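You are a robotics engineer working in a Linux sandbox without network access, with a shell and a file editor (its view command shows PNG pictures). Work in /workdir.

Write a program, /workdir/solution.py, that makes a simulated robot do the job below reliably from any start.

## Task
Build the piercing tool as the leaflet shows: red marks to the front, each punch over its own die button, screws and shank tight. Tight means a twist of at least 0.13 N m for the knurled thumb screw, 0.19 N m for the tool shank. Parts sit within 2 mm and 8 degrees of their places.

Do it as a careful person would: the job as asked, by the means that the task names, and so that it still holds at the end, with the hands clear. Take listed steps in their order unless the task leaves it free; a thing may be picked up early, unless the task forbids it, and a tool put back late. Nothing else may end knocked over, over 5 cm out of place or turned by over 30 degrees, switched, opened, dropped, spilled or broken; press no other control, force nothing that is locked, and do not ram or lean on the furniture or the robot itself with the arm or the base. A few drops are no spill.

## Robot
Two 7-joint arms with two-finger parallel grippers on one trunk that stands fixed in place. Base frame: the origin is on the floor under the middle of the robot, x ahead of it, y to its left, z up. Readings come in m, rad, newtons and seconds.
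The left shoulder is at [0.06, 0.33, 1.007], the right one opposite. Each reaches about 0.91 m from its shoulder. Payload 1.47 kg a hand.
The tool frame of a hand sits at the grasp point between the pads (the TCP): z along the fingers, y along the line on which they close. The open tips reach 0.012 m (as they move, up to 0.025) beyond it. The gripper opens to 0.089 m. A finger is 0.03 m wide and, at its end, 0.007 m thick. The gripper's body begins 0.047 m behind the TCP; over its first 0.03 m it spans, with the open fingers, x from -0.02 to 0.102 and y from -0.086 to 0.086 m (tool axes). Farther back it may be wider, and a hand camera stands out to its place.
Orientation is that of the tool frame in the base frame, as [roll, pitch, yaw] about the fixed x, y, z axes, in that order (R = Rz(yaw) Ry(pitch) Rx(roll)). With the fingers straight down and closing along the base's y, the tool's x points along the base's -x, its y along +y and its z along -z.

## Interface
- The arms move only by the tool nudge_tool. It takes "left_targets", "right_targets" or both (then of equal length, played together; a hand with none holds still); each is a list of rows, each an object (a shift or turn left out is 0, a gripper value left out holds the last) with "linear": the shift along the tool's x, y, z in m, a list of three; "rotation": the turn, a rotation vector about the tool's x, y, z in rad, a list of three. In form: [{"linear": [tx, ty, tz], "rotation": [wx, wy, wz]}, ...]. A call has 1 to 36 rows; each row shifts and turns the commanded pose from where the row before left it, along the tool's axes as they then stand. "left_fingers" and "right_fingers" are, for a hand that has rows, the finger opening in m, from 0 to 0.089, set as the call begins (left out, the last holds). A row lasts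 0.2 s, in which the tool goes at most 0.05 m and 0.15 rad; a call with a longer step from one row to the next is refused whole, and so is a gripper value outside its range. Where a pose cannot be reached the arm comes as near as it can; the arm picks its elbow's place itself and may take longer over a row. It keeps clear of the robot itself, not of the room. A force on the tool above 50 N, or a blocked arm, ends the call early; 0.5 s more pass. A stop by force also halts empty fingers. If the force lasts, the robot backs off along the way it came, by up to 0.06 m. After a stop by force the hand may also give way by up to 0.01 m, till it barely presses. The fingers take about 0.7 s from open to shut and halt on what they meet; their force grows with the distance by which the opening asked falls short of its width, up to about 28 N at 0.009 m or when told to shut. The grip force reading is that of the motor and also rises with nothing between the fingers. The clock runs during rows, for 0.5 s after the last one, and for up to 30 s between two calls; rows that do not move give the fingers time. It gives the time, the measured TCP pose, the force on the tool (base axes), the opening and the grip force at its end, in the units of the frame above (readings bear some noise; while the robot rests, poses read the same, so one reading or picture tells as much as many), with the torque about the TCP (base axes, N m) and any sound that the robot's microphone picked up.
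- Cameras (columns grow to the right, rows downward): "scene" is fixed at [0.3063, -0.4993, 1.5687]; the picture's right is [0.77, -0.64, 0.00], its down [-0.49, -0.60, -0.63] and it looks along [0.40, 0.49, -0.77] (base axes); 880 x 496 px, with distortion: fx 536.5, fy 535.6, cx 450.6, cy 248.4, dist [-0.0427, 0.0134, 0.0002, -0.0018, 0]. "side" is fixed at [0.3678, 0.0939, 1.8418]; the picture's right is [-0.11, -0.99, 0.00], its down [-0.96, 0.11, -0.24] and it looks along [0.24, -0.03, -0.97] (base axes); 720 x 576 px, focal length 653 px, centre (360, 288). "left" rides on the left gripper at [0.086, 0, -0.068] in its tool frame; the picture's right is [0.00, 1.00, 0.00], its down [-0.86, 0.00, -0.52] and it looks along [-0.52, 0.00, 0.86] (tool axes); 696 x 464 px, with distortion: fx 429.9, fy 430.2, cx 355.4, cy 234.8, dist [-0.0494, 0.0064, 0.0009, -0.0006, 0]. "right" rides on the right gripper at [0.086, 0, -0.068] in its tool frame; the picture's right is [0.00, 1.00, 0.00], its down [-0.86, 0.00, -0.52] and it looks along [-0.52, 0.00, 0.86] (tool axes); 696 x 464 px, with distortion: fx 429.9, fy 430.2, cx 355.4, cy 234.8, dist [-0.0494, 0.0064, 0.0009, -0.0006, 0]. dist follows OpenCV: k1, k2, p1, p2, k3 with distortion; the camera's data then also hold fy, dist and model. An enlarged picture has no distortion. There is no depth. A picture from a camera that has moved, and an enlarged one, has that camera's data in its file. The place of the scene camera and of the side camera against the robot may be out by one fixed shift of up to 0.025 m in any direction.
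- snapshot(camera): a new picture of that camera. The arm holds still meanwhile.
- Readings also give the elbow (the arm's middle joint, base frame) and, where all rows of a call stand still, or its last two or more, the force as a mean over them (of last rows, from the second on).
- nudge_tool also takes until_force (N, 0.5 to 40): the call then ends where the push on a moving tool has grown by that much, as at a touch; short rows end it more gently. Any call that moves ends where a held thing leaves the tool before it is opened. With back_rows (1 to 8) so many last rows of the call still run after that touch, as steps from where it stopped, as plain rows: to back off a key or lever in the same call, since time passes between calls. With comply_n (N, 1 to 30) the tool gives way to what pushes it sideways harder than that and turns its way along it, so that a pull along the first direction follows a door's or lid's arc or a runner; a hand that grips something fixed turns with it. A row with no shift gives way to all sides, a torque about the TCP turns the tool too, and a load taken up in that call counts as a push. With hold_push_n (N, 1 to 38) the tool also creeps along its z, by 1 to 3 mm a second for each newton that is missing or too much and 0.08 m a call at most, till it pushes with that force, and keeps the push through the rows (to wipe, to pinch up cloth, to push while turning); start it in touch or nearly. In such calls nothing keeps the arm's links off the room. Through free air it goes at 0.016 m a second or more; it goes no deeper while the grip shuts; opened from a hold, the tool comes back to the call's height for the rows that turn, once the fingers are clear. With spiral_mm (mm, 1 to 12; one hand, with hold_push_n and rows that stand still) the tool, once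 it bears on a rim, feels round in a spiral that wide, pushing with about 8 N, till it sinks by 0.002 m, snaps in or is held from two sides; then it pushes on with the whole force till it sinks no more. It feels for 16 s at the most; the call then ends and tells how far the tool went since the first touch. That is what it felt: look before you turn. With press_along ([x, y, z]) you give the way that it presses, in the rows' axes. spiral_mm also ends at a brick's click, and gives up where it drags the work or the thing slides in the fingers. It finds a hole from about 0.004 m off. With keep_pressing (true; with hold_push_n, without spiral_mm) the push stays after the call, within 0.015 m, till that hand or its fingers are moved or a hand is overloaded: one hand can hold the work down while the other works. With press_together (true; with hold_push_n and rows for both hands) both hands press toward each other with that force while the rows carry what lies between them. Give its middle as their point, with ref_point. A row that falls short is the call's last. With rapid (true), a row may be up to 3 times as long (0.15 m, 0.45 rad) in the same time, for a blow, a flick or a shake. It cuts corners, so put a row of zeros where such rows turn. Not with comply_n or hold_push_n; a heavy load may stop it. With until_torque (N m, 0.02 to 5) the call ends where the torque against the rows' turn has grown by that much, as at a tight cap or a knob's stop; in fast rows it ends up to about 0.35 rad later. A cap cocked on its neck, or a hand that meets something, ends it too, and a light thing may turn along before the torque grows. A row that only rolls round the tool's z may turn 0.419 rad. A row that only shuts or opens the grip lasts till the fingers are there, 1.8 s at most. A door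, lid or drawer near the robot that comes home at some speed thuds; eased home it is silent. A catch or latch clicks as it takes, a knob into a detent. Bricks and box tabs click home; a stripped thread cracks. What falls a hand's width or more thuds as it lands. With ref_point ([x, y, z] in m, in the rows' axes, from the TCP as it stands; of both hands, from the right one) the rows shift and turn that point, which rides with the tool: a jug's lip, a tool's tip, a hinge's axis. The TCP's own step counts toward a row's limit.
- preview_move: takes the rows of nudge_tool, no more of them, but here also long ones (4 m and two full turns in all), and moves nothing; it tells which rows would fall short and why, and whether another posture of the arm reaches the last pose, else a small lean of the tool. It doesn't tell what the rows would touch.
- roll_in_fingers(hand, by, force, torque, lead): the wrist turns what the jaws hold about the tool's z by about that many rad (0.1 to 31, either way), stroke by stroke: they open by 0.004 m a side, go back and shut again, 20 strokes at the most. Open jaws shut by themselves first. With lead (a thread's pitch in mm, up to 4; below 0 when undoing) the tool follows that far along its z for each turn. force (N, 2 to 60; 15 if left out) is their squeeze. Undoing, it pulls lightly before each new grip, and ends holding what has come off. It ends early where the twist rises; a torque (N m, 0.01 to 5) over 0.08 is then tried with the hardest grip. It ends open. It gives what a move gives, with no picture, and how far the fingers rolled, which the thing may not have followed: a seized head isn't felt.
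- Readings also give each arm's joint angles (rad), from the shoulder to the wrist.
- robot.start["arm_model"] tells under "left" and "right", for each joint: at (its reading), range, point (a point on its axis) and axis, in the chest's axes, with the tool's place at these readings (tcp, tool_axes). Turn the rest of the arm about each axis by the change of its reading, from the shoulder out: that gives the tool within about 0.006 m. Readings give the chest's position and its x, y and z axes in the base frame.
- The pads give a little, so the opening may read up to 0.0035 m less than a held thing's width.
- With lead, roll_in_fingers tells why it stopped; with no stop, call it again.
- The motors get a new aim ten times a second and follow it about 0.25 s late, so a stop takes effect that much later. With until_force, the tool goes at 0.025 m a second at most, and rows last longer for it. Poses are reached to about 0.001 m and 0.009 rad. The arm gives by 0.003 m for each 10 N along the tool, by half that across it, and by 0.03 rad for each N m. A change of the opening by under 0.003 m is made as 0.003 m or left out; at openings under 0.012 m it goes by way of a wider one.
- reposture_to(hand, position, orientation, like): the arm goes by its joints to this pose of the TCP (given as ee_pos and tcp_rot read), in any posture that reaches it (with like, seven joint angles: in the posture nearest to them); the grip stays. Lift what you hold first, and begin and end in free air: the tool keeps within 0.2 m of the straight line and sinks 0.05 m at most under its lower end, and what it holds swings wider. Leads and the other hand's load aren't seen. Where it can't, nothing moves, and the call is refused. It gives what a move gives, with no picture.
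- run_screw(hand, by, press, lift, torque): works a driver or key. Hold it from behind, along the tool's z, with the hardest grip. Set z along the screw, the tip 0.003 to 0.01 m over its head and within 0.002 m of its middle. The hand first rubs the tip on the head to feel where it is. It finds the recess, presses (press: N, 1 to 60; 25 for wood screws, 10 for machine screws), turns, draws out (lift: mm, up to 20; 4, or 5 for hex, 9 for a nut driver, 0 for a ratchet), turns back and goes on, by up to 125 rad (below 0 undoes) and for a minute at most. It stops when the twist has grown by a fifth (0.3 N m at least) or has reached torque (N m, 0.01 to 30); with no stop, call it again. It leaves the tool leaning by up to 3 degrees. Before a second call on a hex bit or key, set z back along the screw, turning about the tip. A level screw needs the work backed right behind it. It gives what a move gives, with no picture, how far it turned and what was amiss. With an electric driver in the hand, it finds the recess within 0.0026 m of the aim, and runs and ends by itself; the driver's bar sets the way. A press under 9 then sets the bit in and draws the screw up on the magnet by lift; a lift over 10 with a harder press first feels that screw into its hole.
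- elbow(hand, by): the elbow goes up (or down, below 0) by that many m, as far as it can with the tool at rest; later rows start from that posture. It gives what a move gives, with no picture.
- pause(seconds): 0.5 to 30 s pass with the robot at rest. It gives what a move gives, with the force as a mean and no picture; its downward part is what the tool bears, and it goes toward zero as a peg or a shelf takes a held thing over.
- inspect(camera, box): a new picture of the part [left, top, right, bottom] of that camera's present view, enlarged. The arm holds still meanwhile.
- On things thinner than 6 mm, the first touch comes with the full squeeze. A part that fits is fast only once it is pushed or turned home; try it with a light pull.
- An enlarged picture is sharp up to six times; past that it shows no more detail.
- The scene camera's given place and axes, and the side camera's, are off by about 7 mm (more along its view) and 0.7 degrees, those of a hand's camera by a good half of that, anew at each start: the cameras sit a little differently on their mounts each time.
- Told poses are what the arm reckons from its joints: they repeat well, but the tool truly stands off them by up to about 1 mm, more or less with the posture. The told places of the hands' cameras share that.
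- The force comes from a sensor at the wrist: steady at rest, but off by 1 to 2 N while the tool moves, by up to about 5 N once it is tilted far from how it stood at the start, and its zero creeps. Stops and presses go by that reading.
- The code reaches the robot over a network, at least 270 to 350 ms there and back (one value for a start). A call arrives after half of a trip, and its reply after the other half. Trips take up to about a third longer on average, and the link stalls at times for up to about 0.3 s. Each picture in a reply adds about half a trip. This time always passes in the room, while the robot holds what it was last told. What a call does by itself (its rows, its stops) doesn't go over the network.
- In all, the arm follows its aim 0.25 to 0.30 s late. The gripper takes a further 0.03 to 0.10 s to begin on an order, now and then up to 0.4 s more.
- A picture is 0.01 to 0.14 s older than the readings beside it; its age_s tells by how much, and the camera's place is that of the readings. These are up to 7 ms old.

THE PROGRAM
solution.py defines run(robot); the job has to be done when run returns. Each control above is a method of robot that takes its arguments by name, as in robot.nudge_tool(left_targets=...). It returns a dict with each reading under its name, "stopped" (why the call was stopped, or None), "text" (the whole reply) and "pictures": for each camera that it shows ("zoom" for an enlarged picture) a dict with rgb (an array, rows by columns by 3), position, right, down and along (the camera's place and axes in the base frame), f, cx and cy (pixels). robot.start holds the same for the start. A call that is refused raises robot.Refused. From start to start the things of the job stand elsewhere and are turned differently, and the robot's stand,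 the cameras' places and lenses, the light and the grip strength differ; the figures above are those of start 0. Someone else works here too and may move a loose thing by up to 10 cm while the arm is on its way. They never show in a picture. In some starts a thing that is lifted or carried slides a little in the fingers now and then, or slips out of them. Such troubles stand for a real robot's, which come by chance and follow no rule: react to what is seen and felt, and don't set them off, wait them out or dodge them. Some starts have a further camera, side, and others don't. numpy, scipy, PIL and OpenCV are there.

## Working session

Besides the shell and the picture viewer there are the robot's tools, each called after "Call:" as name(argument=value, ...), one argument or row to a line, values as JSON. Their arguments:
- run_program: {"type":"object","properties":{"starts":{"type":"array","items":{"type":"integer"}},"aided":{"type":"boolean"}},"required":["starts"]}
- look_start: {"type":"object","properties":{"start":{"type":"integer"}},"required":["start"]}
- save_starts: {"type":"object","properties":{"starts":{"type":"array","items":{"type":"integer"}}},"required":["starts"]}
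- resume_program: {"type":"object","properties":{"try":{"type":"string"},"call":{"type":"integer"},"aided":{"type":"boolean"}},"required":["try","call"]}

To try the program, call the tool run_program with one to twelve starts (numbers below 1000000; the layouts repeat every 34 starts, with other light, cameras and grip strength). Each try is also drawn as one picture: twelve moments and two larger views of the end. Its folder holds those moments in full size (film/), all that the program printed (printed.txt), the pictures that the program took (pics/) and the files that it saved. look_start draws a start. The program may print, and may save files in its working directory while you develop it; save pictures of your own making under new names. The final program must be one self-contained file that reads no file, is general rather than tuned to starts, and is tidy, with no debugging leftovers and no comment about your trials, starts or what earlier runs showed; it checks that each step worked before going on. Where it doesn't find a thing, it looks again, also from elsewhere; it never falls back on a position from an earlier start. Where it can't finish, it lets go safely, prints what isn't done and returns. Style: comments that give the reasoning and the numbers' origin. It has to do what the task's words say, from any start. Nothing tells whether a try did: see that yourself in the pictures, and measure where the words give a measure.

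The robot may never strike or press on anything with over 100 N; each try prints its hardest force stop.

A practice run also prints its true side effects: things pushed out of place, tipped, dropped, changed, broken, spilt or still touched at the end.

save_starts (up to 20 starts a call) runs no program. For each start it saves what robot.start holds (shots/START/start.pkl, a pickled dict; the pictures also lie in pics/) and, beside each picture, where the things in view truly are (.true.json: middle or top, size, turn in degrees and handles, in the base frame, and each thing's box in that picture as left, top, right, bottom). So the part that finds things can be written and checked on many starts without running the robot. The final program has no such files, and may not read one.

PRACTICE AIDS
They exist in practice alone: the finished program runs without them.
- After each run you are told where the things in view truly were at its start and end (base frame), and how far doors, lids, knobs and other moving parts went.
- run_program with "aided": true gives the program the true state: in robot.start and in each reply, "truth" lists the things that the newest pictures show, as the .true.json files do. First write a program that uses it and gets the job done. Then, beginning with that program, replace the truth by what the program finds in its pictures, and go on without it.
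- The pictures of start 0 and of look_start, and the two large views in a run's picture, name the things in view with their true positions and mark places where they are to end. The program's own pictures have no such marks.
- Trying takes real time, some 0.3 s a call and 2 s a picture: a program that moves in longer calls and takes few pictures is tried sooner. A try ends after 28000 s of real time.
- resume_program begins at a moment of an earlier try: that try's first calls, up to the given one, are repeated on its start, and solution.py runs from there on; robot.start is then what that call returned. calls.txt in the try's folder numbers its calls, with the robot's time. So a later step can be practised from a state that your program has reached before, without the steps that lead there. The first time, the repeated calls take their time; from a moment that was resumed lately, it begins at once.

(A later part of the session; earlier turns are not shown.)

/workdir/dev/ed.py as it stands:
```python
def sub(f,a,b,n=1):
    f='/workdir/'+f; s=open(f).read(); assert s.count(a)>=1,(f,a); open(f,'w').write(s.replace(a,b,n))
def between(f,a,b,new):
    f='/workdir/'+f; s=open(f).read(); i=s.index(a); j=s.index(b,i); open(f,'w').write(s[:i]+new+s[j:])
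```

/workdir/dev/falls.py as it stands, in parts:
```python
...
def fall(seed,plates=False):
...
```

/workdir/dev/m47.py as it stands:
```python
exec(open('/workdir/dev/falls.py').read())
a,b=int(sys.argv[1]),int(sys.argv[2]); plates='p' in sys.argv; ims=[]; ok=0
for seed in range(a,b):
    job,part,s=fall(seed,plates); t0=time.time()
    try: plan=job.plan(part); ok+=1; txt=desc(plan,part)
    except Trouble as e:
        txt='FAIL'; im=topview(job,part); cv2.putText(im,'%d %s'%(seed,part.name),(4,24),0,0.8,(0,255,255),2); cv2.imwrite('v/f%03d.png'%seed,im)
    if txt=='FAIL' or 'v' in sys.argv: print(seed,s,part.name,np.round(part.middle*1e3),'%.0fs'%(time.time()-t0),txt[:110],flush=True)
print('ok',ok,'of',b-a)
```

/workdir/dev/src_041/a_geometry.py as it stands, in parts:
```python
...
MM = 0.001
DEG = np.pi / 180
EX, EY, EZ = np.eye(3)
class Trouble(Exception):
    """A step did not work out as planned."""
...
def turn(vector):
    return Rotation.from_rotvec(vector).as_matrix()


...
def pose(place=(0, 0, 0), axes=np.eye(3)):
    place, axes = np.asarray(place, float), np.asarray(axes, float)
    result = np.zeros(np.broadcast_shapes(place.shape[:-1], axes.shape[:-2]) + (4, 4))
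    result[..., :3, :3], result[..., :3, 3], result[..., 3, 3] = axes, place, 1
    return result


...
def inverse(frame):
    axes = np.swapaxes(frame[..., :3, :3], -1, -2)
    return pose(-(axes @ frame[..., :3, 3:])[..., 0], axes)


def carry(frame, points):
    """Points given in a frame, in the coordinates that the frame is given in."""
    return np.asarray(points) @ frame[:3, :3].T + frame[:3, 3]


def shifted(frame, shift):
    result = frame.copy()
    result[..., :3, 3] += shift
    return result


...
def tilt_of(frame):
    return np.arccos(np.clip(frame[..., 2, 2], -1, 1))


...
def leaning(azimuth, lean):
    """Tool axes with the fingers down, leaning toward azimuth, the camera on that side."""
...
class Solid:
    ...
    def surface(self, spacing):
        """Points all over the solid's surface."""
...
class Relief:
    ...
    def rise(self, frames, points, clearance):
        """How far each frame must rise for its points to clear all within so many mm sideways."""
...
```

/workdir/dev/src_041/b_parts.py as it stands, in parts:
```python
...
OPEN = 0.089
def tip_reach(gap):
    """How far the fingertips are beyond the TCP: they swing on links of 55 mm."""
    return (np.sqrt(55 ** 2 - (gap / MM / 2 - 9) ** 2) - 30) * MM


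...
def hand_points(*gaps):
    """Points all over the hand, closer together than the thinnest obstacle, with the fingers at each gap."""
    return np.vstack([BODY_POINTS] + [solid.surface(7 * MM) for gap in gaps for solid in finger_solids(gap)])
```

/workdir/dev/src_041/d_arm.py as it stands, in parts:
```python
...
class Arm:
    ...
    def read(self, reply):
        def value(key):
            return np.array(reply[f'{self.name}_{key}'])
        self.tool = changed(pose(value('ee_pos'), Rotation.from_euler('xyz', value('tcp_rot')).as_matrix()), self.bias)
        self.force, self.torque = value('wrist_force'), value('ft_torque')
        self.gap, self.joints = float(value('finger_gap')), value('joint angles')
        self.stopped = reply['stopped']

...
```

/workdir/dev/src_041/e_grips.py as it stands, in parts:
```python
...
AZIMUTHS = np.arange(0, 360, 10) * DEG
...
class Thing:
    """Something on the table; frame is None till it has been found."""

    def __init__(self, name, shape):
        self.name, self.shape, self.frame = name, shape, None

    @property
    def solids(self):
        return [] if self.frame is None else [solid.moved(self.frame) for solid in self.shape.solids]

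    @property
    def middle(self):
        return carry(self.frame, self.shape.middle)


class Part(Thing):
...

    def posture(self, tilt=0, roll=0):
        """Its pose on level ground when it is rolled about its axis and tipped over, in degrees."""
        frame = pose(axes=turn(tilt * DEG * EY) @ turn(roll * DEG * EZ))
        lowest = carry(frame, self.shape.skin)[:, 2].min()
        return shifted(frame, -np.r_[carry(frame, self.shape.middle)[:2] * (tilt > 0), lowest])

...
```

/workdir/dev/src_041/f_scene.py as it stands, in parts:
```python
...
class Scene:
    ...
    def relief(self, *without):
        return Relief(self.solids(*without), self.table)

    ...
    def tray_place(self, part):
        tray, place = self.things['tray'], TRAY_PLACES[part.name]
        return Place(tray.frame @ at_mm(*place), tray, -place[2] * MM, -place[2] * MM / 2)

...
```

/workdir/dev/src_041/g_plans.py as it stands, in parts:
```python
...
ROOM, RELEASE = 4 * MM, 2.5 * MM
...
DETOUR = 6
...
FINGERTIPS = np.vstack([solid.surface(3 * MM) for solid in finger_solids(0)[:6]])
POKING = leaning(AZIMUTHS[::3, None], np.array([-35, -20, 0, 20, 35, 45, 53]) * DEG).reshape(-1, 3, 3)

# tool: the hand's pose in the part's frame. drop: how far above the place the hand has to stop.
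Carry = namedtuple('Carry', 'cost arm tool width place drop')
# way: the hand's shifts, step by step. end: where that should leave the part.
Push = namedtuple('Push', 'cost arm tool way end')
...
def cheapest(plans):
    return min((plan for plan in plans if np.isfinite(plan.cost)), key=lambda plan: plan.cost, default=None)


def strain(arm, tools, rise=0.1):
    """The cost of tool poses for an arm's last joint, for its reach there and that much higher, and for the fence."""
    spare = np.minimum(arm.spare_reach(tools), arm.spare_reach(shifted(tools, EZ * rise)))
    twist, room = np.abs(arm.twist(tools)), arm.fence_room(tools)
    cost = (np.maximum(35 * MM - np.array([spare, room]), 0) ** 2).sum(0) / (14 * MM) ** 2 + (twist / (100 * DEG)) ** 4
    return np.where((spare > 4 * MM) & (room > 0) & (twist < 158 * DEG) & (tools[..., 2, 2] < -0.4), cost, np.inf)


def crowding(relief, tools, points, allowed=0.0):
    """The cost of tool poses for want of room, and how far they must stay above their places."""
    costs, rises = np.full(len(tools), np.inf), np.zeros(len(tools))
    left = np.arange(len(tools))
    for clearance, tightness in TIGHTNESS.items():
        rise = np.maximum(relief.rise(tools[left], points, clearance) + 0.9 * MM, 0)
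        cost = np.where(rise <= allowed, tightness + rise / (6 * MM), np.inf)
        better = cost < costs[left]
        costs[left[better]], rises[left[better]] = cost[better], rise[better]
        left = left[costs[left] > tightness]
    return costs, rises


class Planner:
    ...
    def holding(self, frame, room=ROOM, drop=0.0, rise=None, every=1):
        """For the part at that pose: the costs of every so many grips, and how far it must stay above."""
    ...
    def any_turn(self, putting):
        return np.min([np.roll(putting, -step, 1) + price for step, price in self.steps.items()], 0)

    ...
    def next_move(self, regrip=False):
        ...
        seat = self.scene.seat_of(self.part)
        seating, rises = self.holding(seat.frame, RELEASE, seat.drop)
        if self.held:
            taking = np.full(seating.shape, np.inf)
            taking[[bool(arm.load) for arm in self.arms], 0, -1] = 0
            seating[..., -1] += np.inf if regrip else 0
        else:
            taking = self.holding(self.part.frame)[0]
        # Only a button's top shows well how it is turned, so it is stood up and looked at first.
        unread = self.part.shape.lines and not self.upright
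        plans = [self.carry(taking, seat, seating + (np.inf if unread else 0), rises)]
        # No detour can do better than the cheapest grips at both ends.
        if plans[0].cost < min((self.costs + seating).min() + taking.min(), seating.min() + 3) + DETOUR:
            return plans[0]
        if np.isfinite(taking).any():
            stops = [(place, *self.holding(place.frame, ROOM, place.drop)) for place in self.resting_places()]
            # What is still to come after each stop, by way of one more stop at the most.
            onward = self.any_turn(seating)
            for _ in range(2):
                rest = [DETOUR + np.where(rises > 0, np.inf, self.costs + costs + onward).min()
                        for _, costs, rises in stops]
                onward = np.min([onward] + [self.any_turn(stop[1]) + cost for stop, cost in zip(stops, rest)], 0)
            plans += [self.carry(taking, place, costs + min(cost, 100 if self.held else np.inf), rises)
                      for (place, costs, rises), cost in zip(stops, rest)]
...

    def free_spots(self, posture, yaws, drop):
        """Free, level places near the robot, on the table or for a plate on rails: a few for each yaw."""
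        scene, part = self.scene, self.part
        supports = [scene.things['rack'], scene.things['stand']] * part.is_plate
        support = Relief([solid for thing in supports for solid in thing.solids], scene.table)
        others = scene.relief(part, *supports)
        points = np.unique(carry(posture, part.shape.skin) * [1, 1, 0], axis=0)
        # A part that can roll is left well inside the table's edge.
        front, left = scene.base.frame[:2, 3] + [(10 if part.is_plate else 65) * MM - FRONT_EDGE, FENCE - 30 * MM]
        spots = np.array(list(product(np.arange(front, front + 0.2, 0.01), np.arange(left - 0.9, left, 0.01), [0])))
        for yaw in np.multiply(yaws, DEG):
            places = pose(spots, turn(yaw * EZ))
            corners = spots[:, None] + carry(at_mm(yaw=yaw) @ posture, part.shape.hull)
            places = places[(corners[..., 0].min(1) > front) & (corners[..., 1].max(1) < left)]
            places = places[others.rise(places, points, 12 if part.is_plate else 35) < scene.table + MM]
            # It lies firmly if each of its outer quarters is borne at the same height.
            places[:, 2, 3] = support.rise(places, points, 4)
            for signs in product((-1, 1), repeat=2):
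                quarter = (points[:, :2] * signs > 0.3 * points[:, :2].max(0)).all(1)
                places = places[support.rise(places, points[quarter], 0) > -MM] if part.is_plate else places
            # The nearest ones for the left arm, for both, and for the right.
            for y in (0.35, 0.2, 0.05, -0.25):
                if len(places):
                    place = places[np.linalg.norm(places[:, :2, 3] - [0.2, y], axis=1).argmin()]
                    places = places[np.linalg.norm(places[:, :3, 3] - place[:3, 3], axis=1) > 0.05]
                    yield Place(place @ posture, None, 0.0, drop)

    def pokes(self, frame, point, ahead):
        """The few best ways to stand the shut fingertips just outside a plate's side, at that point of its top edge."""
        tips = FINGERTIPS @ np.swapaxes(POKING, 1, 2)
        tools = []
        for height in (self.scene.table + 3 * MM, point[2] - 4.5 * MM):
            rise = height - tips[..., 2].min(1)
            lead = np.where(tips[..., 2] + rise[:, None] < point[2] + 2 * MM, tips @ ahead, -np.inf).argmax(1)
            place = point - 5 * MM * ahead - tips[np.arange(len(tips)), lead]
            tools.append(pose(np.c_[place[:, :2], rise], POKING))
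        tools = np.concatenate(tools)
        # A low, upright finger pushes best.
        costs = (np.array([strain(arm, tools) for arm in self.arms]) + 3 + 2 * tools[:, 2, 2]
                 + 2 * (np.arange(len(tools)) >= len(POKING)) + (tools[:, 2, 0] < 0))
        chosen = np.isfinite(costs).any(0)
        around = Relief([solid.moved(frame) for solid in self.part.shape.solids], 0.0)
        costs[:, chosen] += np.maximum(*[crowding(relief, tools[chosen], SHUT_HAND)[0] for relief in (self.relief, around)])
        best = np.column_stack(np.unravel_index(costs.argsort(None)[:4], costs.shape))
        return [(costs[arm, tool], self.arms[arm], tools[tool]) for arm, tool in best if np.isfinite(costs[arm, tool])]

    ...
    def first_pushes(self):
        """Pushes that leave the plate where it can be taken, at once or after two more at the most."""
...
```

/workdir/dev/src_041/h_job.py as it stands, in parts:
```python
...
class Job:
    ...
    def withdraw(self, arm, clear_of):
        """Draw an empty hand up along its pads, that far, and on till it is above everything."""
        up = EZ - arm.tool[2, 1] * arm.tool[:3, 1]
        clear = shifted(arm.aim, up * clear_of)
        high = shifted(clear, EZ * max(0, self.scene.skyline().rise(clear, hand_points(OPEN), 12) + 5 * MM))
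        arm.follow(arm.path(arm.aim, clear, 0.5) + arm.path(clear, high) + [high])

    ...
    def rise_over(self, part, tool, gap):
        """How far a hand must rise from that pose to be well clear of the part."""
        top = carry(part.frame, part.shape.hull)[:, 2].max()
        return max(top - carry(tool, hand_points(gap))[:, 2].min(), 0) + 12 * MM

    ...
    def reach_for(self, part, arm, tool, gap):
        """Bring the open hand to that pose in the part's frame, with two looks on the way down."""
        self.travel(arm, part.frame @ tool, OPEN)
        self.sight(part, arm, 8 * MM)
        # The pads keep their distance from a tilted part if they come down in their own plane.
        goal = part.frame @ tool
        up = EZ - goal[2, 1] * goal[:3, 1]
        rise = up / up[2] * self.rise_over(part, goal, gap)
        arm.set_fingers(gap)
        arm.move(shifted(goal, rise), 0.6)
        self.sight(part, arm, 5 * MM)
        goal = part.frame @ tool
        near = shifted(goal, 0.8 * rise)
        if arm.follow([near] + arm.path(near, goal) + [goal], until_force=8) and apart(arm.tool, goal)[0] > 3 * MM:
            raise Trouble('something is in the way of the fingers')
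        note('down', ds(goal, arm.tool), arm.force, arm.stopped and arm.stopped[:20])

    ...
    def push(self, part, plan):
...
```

View /workdir/v/a.png

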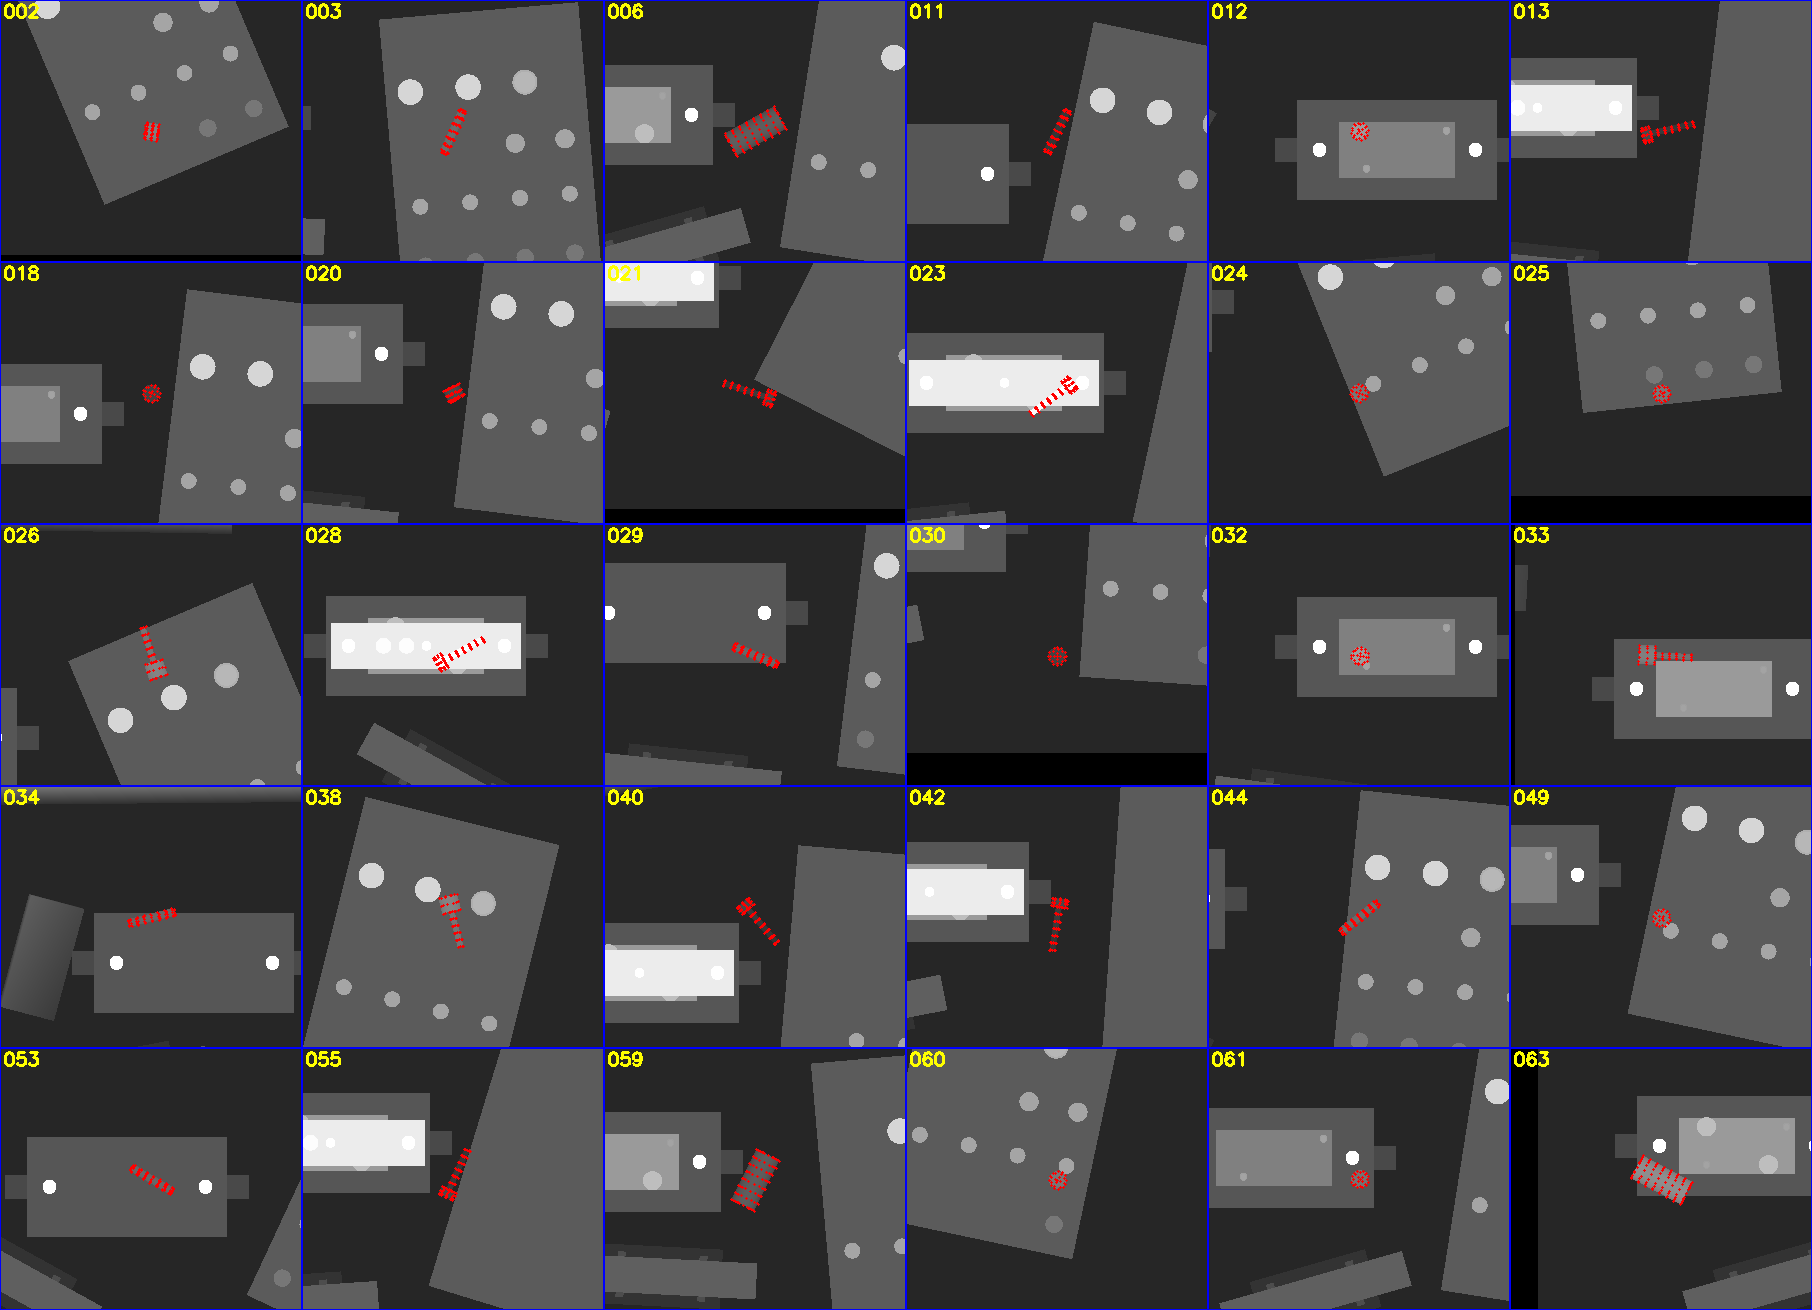

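```bash
cd /workdir; cat > dev/m48.py <<'E'
exec(open('/workdir/dev/falls.py').read())
ATT=np.array([turn(h*DEG*EZ)@turn(t*DEG*EX)@leaning(0.,l*DEG) for h in range(0,360,15) for l in (-30,-15,0,10,20,30,40,50,58) for t in (0,-12,12,-24,24)])
def rough(job,part,room=3*MM):
    rel=job.scene.relief(part); f=part.frame; skin=carry(f,np.vstack([s.surface(3*MM) for s in part.shape.solids])); ground=skin[:,2].min()
    ok=np.min([strain(a,pose(part.middle,ATT)) for a in job.arms],0)<30; att=ATT[ok]
    length=2*part.shape.middle[2]; out=[]
    stations=[0.5] if part.shape.lines else [0.1,0.3,0.5,0.7,0.9]
    for st in stations:
        point=carry(f,EZ*length*st)
        for dx in (-11,-6,0,6,11):
          for depth in (2.5,5,9):
            local=(skin-point)@att   # n,p,3 in tool axes
            x=local[...,0]+dx*MM
            inside=(np.abs(x)<18*MM)&(local[...,2]<(depth+2)*MM+0.0*x)|(np.abs(x)<18*MM)
            hi=np.where(inside,local[...,1],-1).max(1); lo=np.where(inside,local[...,1],1).min(1)
            gap=np.maximum(np.ceil((hi-lo+2*room)/(3*MM))*3*MM,13*MM)
            core=np.minimum(hi-lo,gap)
            off=np.stack([0*hi-dx*MM,(hi+lo)/2,depth*MM-tip_reach(np.minimum(gap,OPEN))],1)
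            tools=pose(point+(att@off[...,None])[...,0],att)
            skew=np.arcsin(np.abs(att[:,:,1]@f[:3,2]))/DEG
            out.append((tools,gap,skew,0*gap+depth,0*gap+dx,0*gap+st))
    tools,gap,skew,depth,dx,st=map(np.concatenate,zip(*out))
    cost=np.min([strain(a,tools) for a in job.arms],0); cost[gap>OPEN]=np.inf
    for g in np.unique(gap[np.isfinite(cost)]):
        ch=np.flatnonzero((gap==g)&np.isfinite(cost)); pts=hand_points(g,max(g-2*room-3*MM,8*MM))
        keep=rel.rise(tools[ch],pts[::9],1)<0; cost[ch[~keep]]=np.inf; ch=ch[keep]
        if len(ch): cost[ch]+=crowding(rel,tools[ch],pts)[0]
    return cost,gap,skew,depth,dx,st,tools
for seed in map(int,sys.argv[1:]):
    job,part,s=fall(seed); t0=time.time(); cost,gap,skew,depth,dx,st,tools=rough(job,part); fin=np.isfinite(cost)
    i=cost.argmin()
    print(seed,part.name,'tilt %.0f'%(tilt_of(part.frame)/DEG),'n',fin.sum(),'skew<20:',(fin&(skew<20)).sum(),'<35:',(fin&(skew<35)).sum(),'>70:',(fin&(skew>70)).sum(),'best %.1f gap %.0f skew %.0f depth %.0f dx %.0f st %.1f'%(cost[i],gap[i]*1e3,skew[i],depth[i],dx[i],st[i]),'%.0fs'%(time.time()-t0),flush=True)
E
(OMP_NUM_THREADS=1 python3 dev/m48.py $(grep FAIL /tmp/a.txt | cut -d' ' -f1) > /tmp/c.txt 2>&1 &  OMP_NUM_THREADS=1 python3 dev/m48.py $(grep FAIL /tmp/b.txt | cut -d' ' -f1) > /tmp/d.txt 2>&1; wait); cat /tmp/c.txt /tmp/d.txt
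```

```text
2 square die button tilt 90 n 781 skew<20: 113 <35: 219 >70: 128 best 0.0 gap 24 skew 76 depth 2 dx 11 st 0.5 0s
3 right dowel pin tilt 90 n 63 skew<20: 46 <35: 59 >70: 0 best 0.0 gap 27 skew 39 depth 2 dx 11 st 0.7 0s
6 left die spring tilt 90 n 740 skew<20: 249 <35: 420 >70: 45 best 0.0 gap 69 skew 57 depth 2 dx -11 st 0.3 1s
11 right dowel pin tilt 90 n 0 skew<20: 0 <35: 0 >70: 0 best inf gap 30 skew 25 depth 2 dx -11 st 0.1 0s
12 square die button tilt 180 n 81 skew<20: 81 <35: 81 >70: 0 best 0.0 gap 24 skew 0 depth 2 dx -11 st 0.5 0s
13 oblong punch tilt 85 n 7 skew<20: 3 <35: 7 >70: 0 best 3.3 gap 21 skew 12 depth 2 dx -11 st 0.5 0s
18 triangular die button tilt 180 n 9 skew<20: 9 <35: 9 >70: 0 best 1.1 gap 24 skew 0 depth 5 dx 0 st 0.5 0s
20 oblong die button tilt 90 n 44 skew<20: 0 <35: 3 >70: 7 best 0.6 gap 27 skew 48 depth 2 dx -11 st 0.5 0s
21 square punch tilt 85 n 212 skew<20: 51 <35: 82 >70: 21 best 0.0 gap 57 skew 63 depth 2 dx 6 st 0.3 1s
23 round punch tilt 85 n 2053 skew<20: 289 <35: 634 >70: 0 best 0.0 gap 27 skew 21 depth 2 dx -11 st 0.1 1s
24 oblong die button tilt 0 n 35 skew<20: 35 <35: 35 >70: 0 best 0.6 gap 24 skew 0 depth 2 dx 11 st 0.5 0s
25 round die button tilt 180 n 45 skew<20: 45 <35: 45 >70: 0 best 0.5 gap 24 skew 0 depth 2 dx 11 st 0.5 0s
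26 right thumb screw tilt 90 n 348 skew<20: 226 <35: 314 >70: 0 best 0.0 gap 15 skew 2 depth 2 dx -6 st 0.1 0s
28 oblong punch tilt 85 n 270 skew<20: 54 <35: 107 >70: 12 best 0.0 gap 39 skew 58 depth 2 dx -6 st 0.9 1s
29 left dowel pin tilt 90 n 387 skew<20: 39 <35: 182 >70: 1 best 0.0 gap 27 skew 37 depth 2 dx 11 st 0.3 1s
30 square die button tilt 180 n 116 skew<20: 116 <35: 116 >70: 0 best 0.0 gap 24 skew 0 depth 2 dx 11 st 0.5 0s
32 round die button tilt 180 n 38 skew<20: 38 <35: 38 >70: 0 best 2.0 gap 24 skew 0 depth 2 dx -11 st 0.5 0s
33 left thumb screw tilt 90 n 4 skew<20: 0 <35: 0 >70: 0 best 1.4 gap 33 skew 55 depth 2 dx -11 st 0.9 0s
34 left dowel pin tilt 90 n 2 skew<20: 0 <35: 0 >70: 0 best 6.8 gap 51 skew 57 depth 2 dx -11 st 0.9 0s
38 right thumb screw tilt 90 n 458 skew<20: 210 <35: 384 >70: 0 best 0.0 gap 15 skew 1 depth 2 dx 0 st 0.1 0s
40 round punch tilt 85 n 9 skew<20: 0 <35: 3 >70: 0 best 1.1 gap 27 skew 41 depth 2 dx -11 st 0.9 0s
42 square punch tilt 85 n 19 skew<20: 7 <35: 7 >70: 4 best 0.5 gap 15 skew 9 depth 2 dx 11 st 0.1 0s
44 right dowel pin tilt 90 n 788 skew<20: 152 <35: 325 >70: 14 best 0.0 gap 27 skew 51 depth 2 dx 11 st 0.1 1s
49 triangular die button tilt 0 n 10 skew<20: 10 <35: 10 >70: 0 best 0.5 gap 24 skew 0 depth 2 dx -11 st 0.5 0s
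53 left dowel pin tilt 90 n 0 skew<20: 0 <35: 0 >70: 0 best inf gap 33 skew 58 depth 2 dx -11 st 0.1 0s
55 oblong punch tilt 85 n 0 skew<20: 0 <35: 0 >70: 0 best inf gap 18 skew 25 depth 2 dx -11 st 0.1 0s
59 left die spring tilt 90 n 518 skew<20: 47 <35: 70 >70: 258 best 0.0 gap 45 skew 24 depth 2 dx 6 st 0.1 1s
60 oblong die button tilt 180 n 20 skew<20: 20 <35: 20 >70: 0 best 2.0 gap 24 skew 0 depth 2 dx 11 st 0.5 0s
61 triangular die button tilt 0 n 2 skew<20: 2 <35: 2 >70: 0 best 11.9 gap 24 skew 0 depth 5 dx -11 st 0.5 0s
63 left die spring tilt 90 n 1725 skew<20: 4 <35: 40 >70: 848 best 0.0 gap 69 skew 66 depth 2 dx 11 st 0.1 1s
65 left dowel pin tilt 90 n 6 skew<20: 0 <35: 1 >70: 0 best 2.5 gap 39 skew 44 depth 2 dx -11 st 0.5 0s
69 left die spring tilt 90 n 53 skew<20: 23 <35: 28 >70: 0 best 0.0 gap 69 skew 66 depth 2 dx -11 st 0.7 0s
70 triangular die button tilt 90 n 0 skew<20: 0 <35: 0 >70: 0 best inf gap 27 skew 14 depth 2 dx -11 st 0.5 0s
71 square die button tilt 0 n 10 skew<20: 10 <35: 10 >70: 0 best 5.3 gap 24 skew 0 depth 5 dx -11 st 0.5 0s
75 square die button tilt 180 n 395 skew<20: 395 <35: 395 >70: 0 best 0.0 gap 24 skew 0 depth 2 dx -11 st 0.5 0s
76 oblong punch tilt 85 n 132 skew<20: 20 <35: 62 >70: 4 best 0.0 gap 45 skew 39 depth 2 dx -11 st 0.5 0s
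77 square punch tilt 85 n 10 skew<20: 7 <35: 9 >70: 0 best 0.1 gap 15 skew 4 depth 2 dx -6 st 0.5 0s
```

```bash
cd /workdir; cat dev/ed.py; cp -r src dev/src_042; python3 - <<'E'
exec(open('/workdir/dev/ed.py').read())
f='src/g_plans.py'
sub(f,'''POKING = leaning(AZIMUTHS[::3, None], np.array([-35, -20, 0, 20, 35, 45, 53]) * DEG).reshape(-1, 3, 3)
''','''POKING = leaning(AZIMUTHS[::3, None], np.array([-35, -20, 0, 20, 35, 45, 53]) * DEG).reshape(-1, 3, 3)
# For getting at a fallen part: any axes, with the line on which the fingers close aslant if need be.
ATTITUDES = np.array([turn(heading * DEG * EZ) @ turn(slant * DEG * EX) @ leaning(0., lean * DEG) for heading, slant, lean
                      in product(range(0, 360, 12), (0, -11, 11, -22, 22), (-30, -15, 0, 10, 20, 30, 40, 50, 58))])
''')
sub(f,'''# way: the hand's shifts''','''# The same, by a grip that is only good for laying the part down again as it lay.
Fetch = namedtuple('Fetch', Carry._fields)
# way: the hand's shifts''')
between(f,'''        if np.isfinite(taking).any():
            stops''','''    def free_spots(self''','''        places = list(self.resting_places())
        stops = [self.holding(place.frame, ROOM, place.drop) for place in places]
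        # What is still to come after each stop, by way of two more stops at the most.
        rest = [DETOUR + np.where(rises > 0, np.inf, self.costs + costs + self.any_turn(seating)).min()
                if self.is_read(place.frame) else np.inf for place, (costs, rises) in zip(places, stops)]
        for _ in range(2):
            onward = np.min([self.any_turn(costs) + cost for (costs, _), cost in zip(stops, rest)], 0)
            rest = [min(cost, DETOUR + np.where(rises > 0, np.inf, self.costs + costs + onward).min())
                    for (costs, rises), cost in zip(stops, rest)]
        plans += [self.carry(taking, place, costs + min(cost, 100 if self.held else np.inf), rises)
                  for place, (costs, rises), cost in zip(places, stops, rest)]
        # A plate is pushed first, and a small part fetched into the open, if it is hard to take where it is.
        at_once = 2 * (self.costs + taking).min() if cheapest(plans) else np.inf
        if not self.held and at_once > 2.5 * DETOUR:
            plans = ([push for push in self.first_pushes() if push.cost < at_once] or plans if self.part.is_plate
                     else plans + list(self.fetches(places, np.array(rest))))
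        if cheapest(plans) is None:
            raise Trouble('no hand can get at it')
        return cheapest(plans)

    def is_read(self, frame):
        """Only a button's top shows well how it is turned, so it is stood up and looked at before it is put in."""
        return not self.part.shape.lines or tilt_of(frame) < 30 * DEG

    def resting_places(self):
        """Places to leave the part for a new grip: upright, and if it has fallen, on its side or as it lies."""
        part, postures = self.part, []
        if part.stands:
            # A squat part stays upright after a short drop.
            drop = 7 * MM if part.shape.middle[2] < 7 * MM and not self.upright else 0
            yield from self.free_spots(pose(), np.arange(0, 360 / part.turns, 15 if part.is_plate else 30), drop)
        else:
            yield self.scene.tray_place(part)
        if not self.upright and not part.is_plate:
            postures = [part.grounded(part.frame[:3, :3])]
            if abs(part.frame[2, 2]) > 0.3:
                postures += [part.posture(part.lies, roll) for roll in (90, 270)[:1 + bool(part.shape.lines)]]
        for posture in postures:
            yield from self.free_spots(posture, range(0, 360, 30), 4 * MM)

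''')
sub(f,'''        # Only a button's top shows well how it is turned, so it is stood up and looked at first.
        unread = self.part.shape.lines and not self.upright
        plans = [self.carry(taking, seat, seating + (np.inf if unread else 0), rises)]
''','''        plans = [self.carry(taking, seat, seating + (0 if self.is_read(self.part.frame) else np.inf), rises)]
''')
sub(f,'''    def pokes(self, frame, point, ahead):''','''    def pinches(self):
        """The best few ways to get hold of a small part at all: anywhere along it, askew or by its ends."""
        part, axis = self.part, self.part.frame[:3, 2]
        skin = carry(part.frame, np.vstack([solid.surface(4 * MM) for solid in part.shape.solids]))
        axes = ATTITUDES[np.isfinite([strain(arm, pose(part.middle, ATTITUDES)) for arm in self.arms]).any(0)]
        ups = rising(axes)
        # The part as each hand has it, at the end of its way down and before.
        passing = np.hstack([(skin - part.middle - height * ups[:, None]) @ axes for height in (0, 7 * MM, 16 * MM)])
        # Askew, the pads have to turn it before they hold it.
        skew = np.arcsin(np.abs(axes[:, :, 1] @ axis))
        awkward = 3 * np.sin(2 * skew) ** 2 + skew + 6 * axes[:, 2, 1] ** 2 + 0.5 * (axes[:, 2, 0] < 0)
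        found = []
        # A point of its axis is to lie within the pads, by a margin from their ends and from their sides.
        for along, margin, aside in product(np.array([0] if part.shape.lines else [-19, -10, 0, 10, 19]) * MM,
                                            np.array([1.7, 2.6, 4, 6.5]) * MM, (-1, -0.5, 0, 0.5, 1)):
            point = along * axis @ axes
            x, z = point[:, 0] - aside * (15 * MM - margin), point[:, 2] + margin
            within = (np.abs(passing[..., 0] - x[:, None]) < 18 * MM) & (passing[..., 2] < z[:, None] + 3 * MM)
            low, high = (pick(passing[..., 1], axis=1, where=within, initial=limit)
                         for pick, limit in ((np.min, 1), (np.max, -1)))
            widths = np.clip(np.ceil((high - low) / (2 * MM) - 1.2) * 2 * MM, 6 * MM, 0.1)
            places = np.stack([x, (low + high) / 2, z - tip_reach(widths)], 1)
            off_balance = abs(along - (skin.mean(0) - part.middle) @ axis)
            found.append((pose(part.middle + (axes @ places[..., None])[..., 0], axes), widths,
                          awkward + 8 * MM / margin + (off_balance / (18 * MM)) ** 2))
        tools, widths, costs = map(np.concatenate, zip(*found))
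        costs = costs + np.array([strain(arm, tools) for arm in self.arms]) + np.where(widths < 0.075, 0, np.inf)
        for width in np.unique(widths[np.isfinite(costs).any(0)]):
            # The fingers reach farther as they close on a part that turns between them.
            points = hand_points(width + 2 * ROOM, width, min(width, 2 * part.shape.solids[0].half[0]))
            chosen = np.flatnonzero(widths == width)
            costs[:, chosen[self.relief.rise(tools[chosen], points[::11], 1) > 0]] = np.inf
            chosen = chosen[np.isfinite(costs[:, chosen]).any(0)]
            above = shifted(tools[chosen], 25 * MM * rising(tools[chosen]))
            costs[:, chosen] += np.maximum(*[crowding(self.relief, at, points)[0] for at in (tools[chosen], above)])
        best = np.column_stack(np.unravel_index(costs.argsort(None)[:30], costs.shape))
        return [(costs[arm, index], self.arms[arm], inverse(part.frame) @ tools[index], widths[index])
                for arm, index in best if np.isfinite(costs[arm, index])]

    def fetches(self, places, rest):
        """Ways to bring a small part to one of these places, from each of which so much is still to do."""
        frames = np.array([place.frame for place in places])
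        alike = np.array([place.guide is None for place in places]) & (frames[:, 2, :3] @ self.part.frame[2, :3] > 0.99)
        for cost, arm, tool, width in self.pinches():
            crowded, rises = crowding(self.relief, frames @ tool, hand_points(width + 2 * ROOM), 4 * MM)
            costs = np.where(alike, cost + strain(arm, frames @ tool) + crowded + rest, np.inf)
            yield Fetch(costs.min(), arm, tool, width, places[costs.argmin()], rises[costs.argmin()])

    def pokes(self, frame, point, ahead):''')
sub(f,'''def crowding(relief''','''def rising(tools):
    """The way up, for each unit of height, that keeps the pads in their own planes and so clear of what they span."""
    across = tools[..., :3, 1]
    return (EZ - across[..., 2:] * across) / (1 - across[..., 2:] ** 2)


def crowding(relief''')
f='src/e_grips.py'
between(f,'''    def posture(self''','''    @property
    def stands''','''    def grounded(self, axes):
        """Its pose on level ground with these axes."""
        middle, skin = axes @ self.shape.middle, self.shape.skin @ axes.T
        return pose(-np.r_[middle[:2], skin[:, 2].min()], axes)

    def posture(self, tilt=0, roll=0):
        """The same when it is rolled about its axis and tipped over, in degrees."""
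        return self.grounded(turn(tilt * DEG * EY) @ turn(roll * DEG * EZ))

''')
f='src/h_job.py'
sub(f,'''        up = EZ - arm.tool[2, 1] * arm.tool[:3, 1]
        clear = shifted(arm.aim, up * clear_of)
''','''        clear = shifted(arm.aim, rising(arm.tool) * clear_of)
''')
sub(f,'''        # The pads keep their distance from a tilted part if they come down in their own plane.
        goal = part.frame @ tool
        up = EZ - goal[2, 1] * goal[:3, 1]
        rise = up / up[2] * self.rise_over(part, goal, gap)
''','''        goal = part.frame @ tool
        rise = rising(goal) * self.rise_over(part, goal, gap)
''')
E
sed -i 's/    try: plan=job.plan(part); ok+=1; txt=desc(plan,part)/    try: plan=job.plan(part); ok+=1; txt=type(plan).__name__+desc(plan,part)+" tilt %.0f>%.0f"%(tilt_of(part.frame)\/DEG,tilt_of(plan.end if isinstance(plan,Push) else plan.place.frame)\/DEG)/; s/txt\[:110\]/txt[:130]/' dev/m47.py
rm -f v/f*.png; (OMP_NUM_THREADS=1 python3 dev/m47.py 0 40 v > /tmp/a.txt 2>&1 &  OMP_NUM_THREADS=1 python3 dev/m47.py 40 80 v > /tmp/b.txt 2>&1; wait); cat /tmp/a.txt /tmp/b.txt | grep -v "Carry [0-9]\.[0-9] " | cut -c1-175
```

```text
def sub(f,a,b,n=1):
    f='/workdir/'+f; s=open(f).read(); assert s.count(a)>=1,(f,a); open(f,'w').write(s.replace(a,b,n))
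def between(f,a,b,new):
    f='/workdir/'+f; s=open(f).read(); i=s.index(a); j=s.index(b,i); open(f,'w').write(s[:i]+new+s[j:])
1 8 right thumb screw [706. 108. 801.] 2s Carry 11.3 l az10 l90 at [ 5  1 44] w20 d0.0 spare 75 153 tw 67 -42 to [558 237 748] y121 tilt 90>90
2 14 square die button [ 603. -277.  772.] 3s FAIL
3 13 right dowel pin [ 697. -134.  767.] 3s FAIL
h:12: RuntimeWarning: invalid value encountered in arcsin
4 12 tool shank [ 761. -106.  752.] 3s Carry 12.3 r az170 lnan at [ 7 -1 24] w25 d0.0 spare 30 152 tw 60 42 to [601 -25 752] y-104 tilt 90>90
6 7 left die spring [ 694. -112.  752.] 5s Fetch 11.1 r az169 l-80 at [ 2  0 16] w24 d0.0 spare 109 81 tw 83 42 to [609 139 752] y-91 tilt 90>90
9 7 triangular punch [ 575. -232.  769.] 2s Carry 10.4 r az30 l60 at [-1  0 39] w16 d0.0 spare 93 173 tw 36 100 to [ 640 -323  745] y-9 tilt 85>0
11 2 right dowel pin [ 753. -118.  743.] 2s FAIL
12 10 square die button [729. 118. 787.] 8s FAIL
13 15 oblong punch [ 689. -150.  746.] 3s Fetch 17.1 r az168 l-81 at [ 1  0 13] w8 d0.0 spare 121 192 tw 100 7 to [ 605 -438  743] y-107 tilt 85>85
15 15 round punch [695.  13. 836.] 4s Fetch 13.4 r az1 l45 at [-5  0 47] w14 d0.0 spare 138 324 tw -54 51 to [ 560 -414  743] y53 tilt 85>85
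18 15 triangular die button [ 731. -169.  746.] 7s FAIL
20 15 oblong die button [ 671. -170.  748.] 2s FAIL
21 5 square punch [597. -99. 746.] 4s Fetch 15.7 r az-179 l-77 at [ 3 -1  5] w8 d0.0 spare 127 186 tw -59 29 to [ 598 -399  743] y-138 tilt 85>85
23 0 round punch [695. -17. 836.] 5s Fetch 14.6 r az11 l83 at [ 1  0 23] w6 d0.0 spare 60 249 tw 73 40 to [ 555 -339  743] y37 tilt 85>85
24 6 oblong die button [ 619. -216.  770.] 1s FAIL
25 8 round die button [ 582. -191.  770.] 8s FAIL
26 14 right thumb screw [ 796. -203.  772.] 3s Fetch 11.8 r az-180 l-69 at [ 0 -2 24] w18 d0.0 spare 62 259 tw -17 -6 to [ 606 -142  748] y-73 tilt 90>90
28 11 oblong punch [705.  -3. 836.] 4s Fetch 13.5 l az179 l-63 at [-1  4 25] w14 d0.0 spare 58 278 tw 50 -30 to [603 292 743] y-61 tilt 85>85
29 15 left dowel pin [668. -89. 765.] 4s FAIL
30 1 square die button [ 577. -121.  746.] 8s FAIL
31 9 triangular punch [ 648. -359.  769.] 2s Carry 16.7 r az30 l65 at [ 0  0 60] w16 d0.0 spare 223 58 tw -23 41 to [556 194 743] y23 tilt 85>85
32 14 round die button [702.  68. 787.] 7s FAIL
33 14 left thumb screw [744.  80. 770.] 3s Fetch 18.7 l az-17 l39 at [  2 -10  52] w24 d0.0 spare 34 54 tw -51 -44 to [ 557 -172  748] y147 tilt 90>90
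34 1 left dowel pin [756.  73. 765.] 2s FAIL
35 1 triangular die button [ 666. -160.  770.] 0s Carry 13.1 r az50 l15 at [ 5  6 11] w17 d0.0 spare 145 252 tw -39 51 to [ 574 -320  763] y-4 tilt 0>0
37 2 round punch [695.  79. 836.] 2s Carry 13.2 l az0 l90 at [ 5  0 48] w16 d0.0 spare 36 107 tw 33 20 to [556   1 743] y35 tilt 85>85
38 4 right thumb screw [ 715. -147.  772.] 3s Fetch 13.0 r az-0 l88 at [4 0 5] w6 d0.0 spare 65 212 tw 4 58 to [ 563 -241  748] y44 tilt 90>90
ok 28 of 40
40 9 round punch [ 761. -140.  746.] 3s Fetch 18.9 r az12 l36 at [  1 -11  52] w20 d0.0 spare 33 218 tw 26 -2 to [ 561 -437  743] y130 tilt 85>85
42 1 square punch [678. -97. 746.] 4s Fetch 16.8 r az1 l54 at [-5  0 38] w10 d0.0 spare 193 182 tw 36 -86 to [ 587 -106  743] y171 tilt 85>85
h:12: RuntimeWarning: invalid value encountered in arcsin
43 8 right die spring [ 760. -196.  776.] 2s Carry 10.7 r az170 lnan at [ 7 -1 34] w26 d0.0 spare 51 106 tw 112 32 to [668 -44 752] y-99 tilt 90>90
44 11 right dowel pin [ 692. -204.  767.] 4s FAIL
46 8 triangular punch [ 654. -233.  769.] 3s Carry 14.6 r az30 l65 at [ 0  0 60] w16 d0.0 spare 207 70 tw -29 -102 to [644 -62 743] y129 tilt 85>85
49 0 triangular die button [ 667. -131.  770.] 0s FAIL
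50 13 square punch [727. 116. 836.] 2s Carry 11.3 l az0 l50 at [-5  0 43] w16 d18.3 spare 59 73 tw 97 92 to [711 150 785] y0 tilt 85>0
52 16 right die spring [ 740. -217.  776.] 2s Carry 11.4 r az-10 l40 at [-4  1 41] w26 d0.0 spare 117 341 tw 69 32 to [ 553 -336  752] y83 tilt 90>90
53 12 left dowel pin [718.   6. 765.] 3s FAIL
55 16 oblong punch [680. -96. 746.] 3s FAIL
57 1 round punch [715. -23. 836.] 2s Carry 13.0 r az10 l65 at [-2  0 61] w16 d0.1 spare 55 156 tw -39 -67 to [559 -66 743] y176 tilt 85>85
59 13 left die spring [693.  -4. 752.] 5s Fetch 12.5 l az158 l-51 at [-6  2 27] w24 d0.0 spare 148 331 tw -19 -30 to [609 322 752] y-87 tilt 90>90
60 2 oblong die button [ 627. -277.  770.] 8s FAIL
61 7 triangular die button [690. -56. 768.] 1s FAIL
63 7 left die spring [677. 106. 774.] 5s Fetch 12.0 l az-0 l4 at [ 4 11 27] w56 d0.0 spare 79 180 tw 4 -56 to [596 126 752] y-148 tilt 90>90
64 8 tool shank [655.  10. 752.] 3s Carry 10.1 r az10 l30 at [-6 -1 30] w25 d0.0 spare 192 67 tw -21 -41 to [570 282 752] y150 tilt 90>90
65 2 left dowel pin [731. -65. 765.] 3s FAIL
66 16 triangular punch [ 662. -120.  769.] 2s Carry 15.8 r az30 l65 at [ 0  0 60] w16 d0.0 spare 174 55 tw -24 7 to [600 164 743] y46 tilt 85>85
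67 13 left thumb screw [ 682. -205.  772.] 2s Carry 11.8 r az180 l-65 at [-1  0 34] w20 d0.0 spare 181 63 tw 46 52 to [607 242 748] y-175 tilt 90>90
68 8 right thumb screw [725. 100. 801.] 3s Carry 11.8 l az10 l90 at [ 5  1 44] w20 d0.0 spare 64 199 tw 90 13 to [556 319 748] y69 tilt 90>90
69 0 left die spring [802. -35. 752.] 3s Fetch 14.2 r az154 l-12 at [-6  7 26] w60 d0.0 spare 36 72 tw -42 36 to [654 228 752] y-6 tilt 90>90
70 10 triangular die button [747. -35. 747.] 1s FAIL
71 16 square die button [649. -38. 746.] 1s FAIL
72 16 oblong punch [ 643. -288.  770.] 2s Carry 13.9 r az-170 l-65 at [-2  0 38] w16 d0.0 spare 120 71 tw 79 -9 to [637 200 743] y-38 tilt 85>85
75 11 square die button [ 587. -227.  770.] 9s FAIL
76 9 oblong punch [729. -30. 836.] 3s Fetch 15.3 l az-179 l-54 at [-5 -2  4] w6 d0.0 spare 52 256 tw 39 -59 to [605 209 743] y-69 tilt 85>85
77 1 square punch [749. -99. 746.] 3s Fetch 15.0 r az169 l-84 at [ 2  0 23] w6 d0.0 spare 37 170 tw 51 27 to [606 -84 743] y-100 tilt 85>85
79 1 triangular punch [ 644. -337.  769.] 2s Carry 11.4 r az30 l60 at [-1  0 39] w16 d0.0 spare 41 199 tw -41 98 to [ 633 -324  745] y-4 tilt 85>0
ok 30 of 40
```

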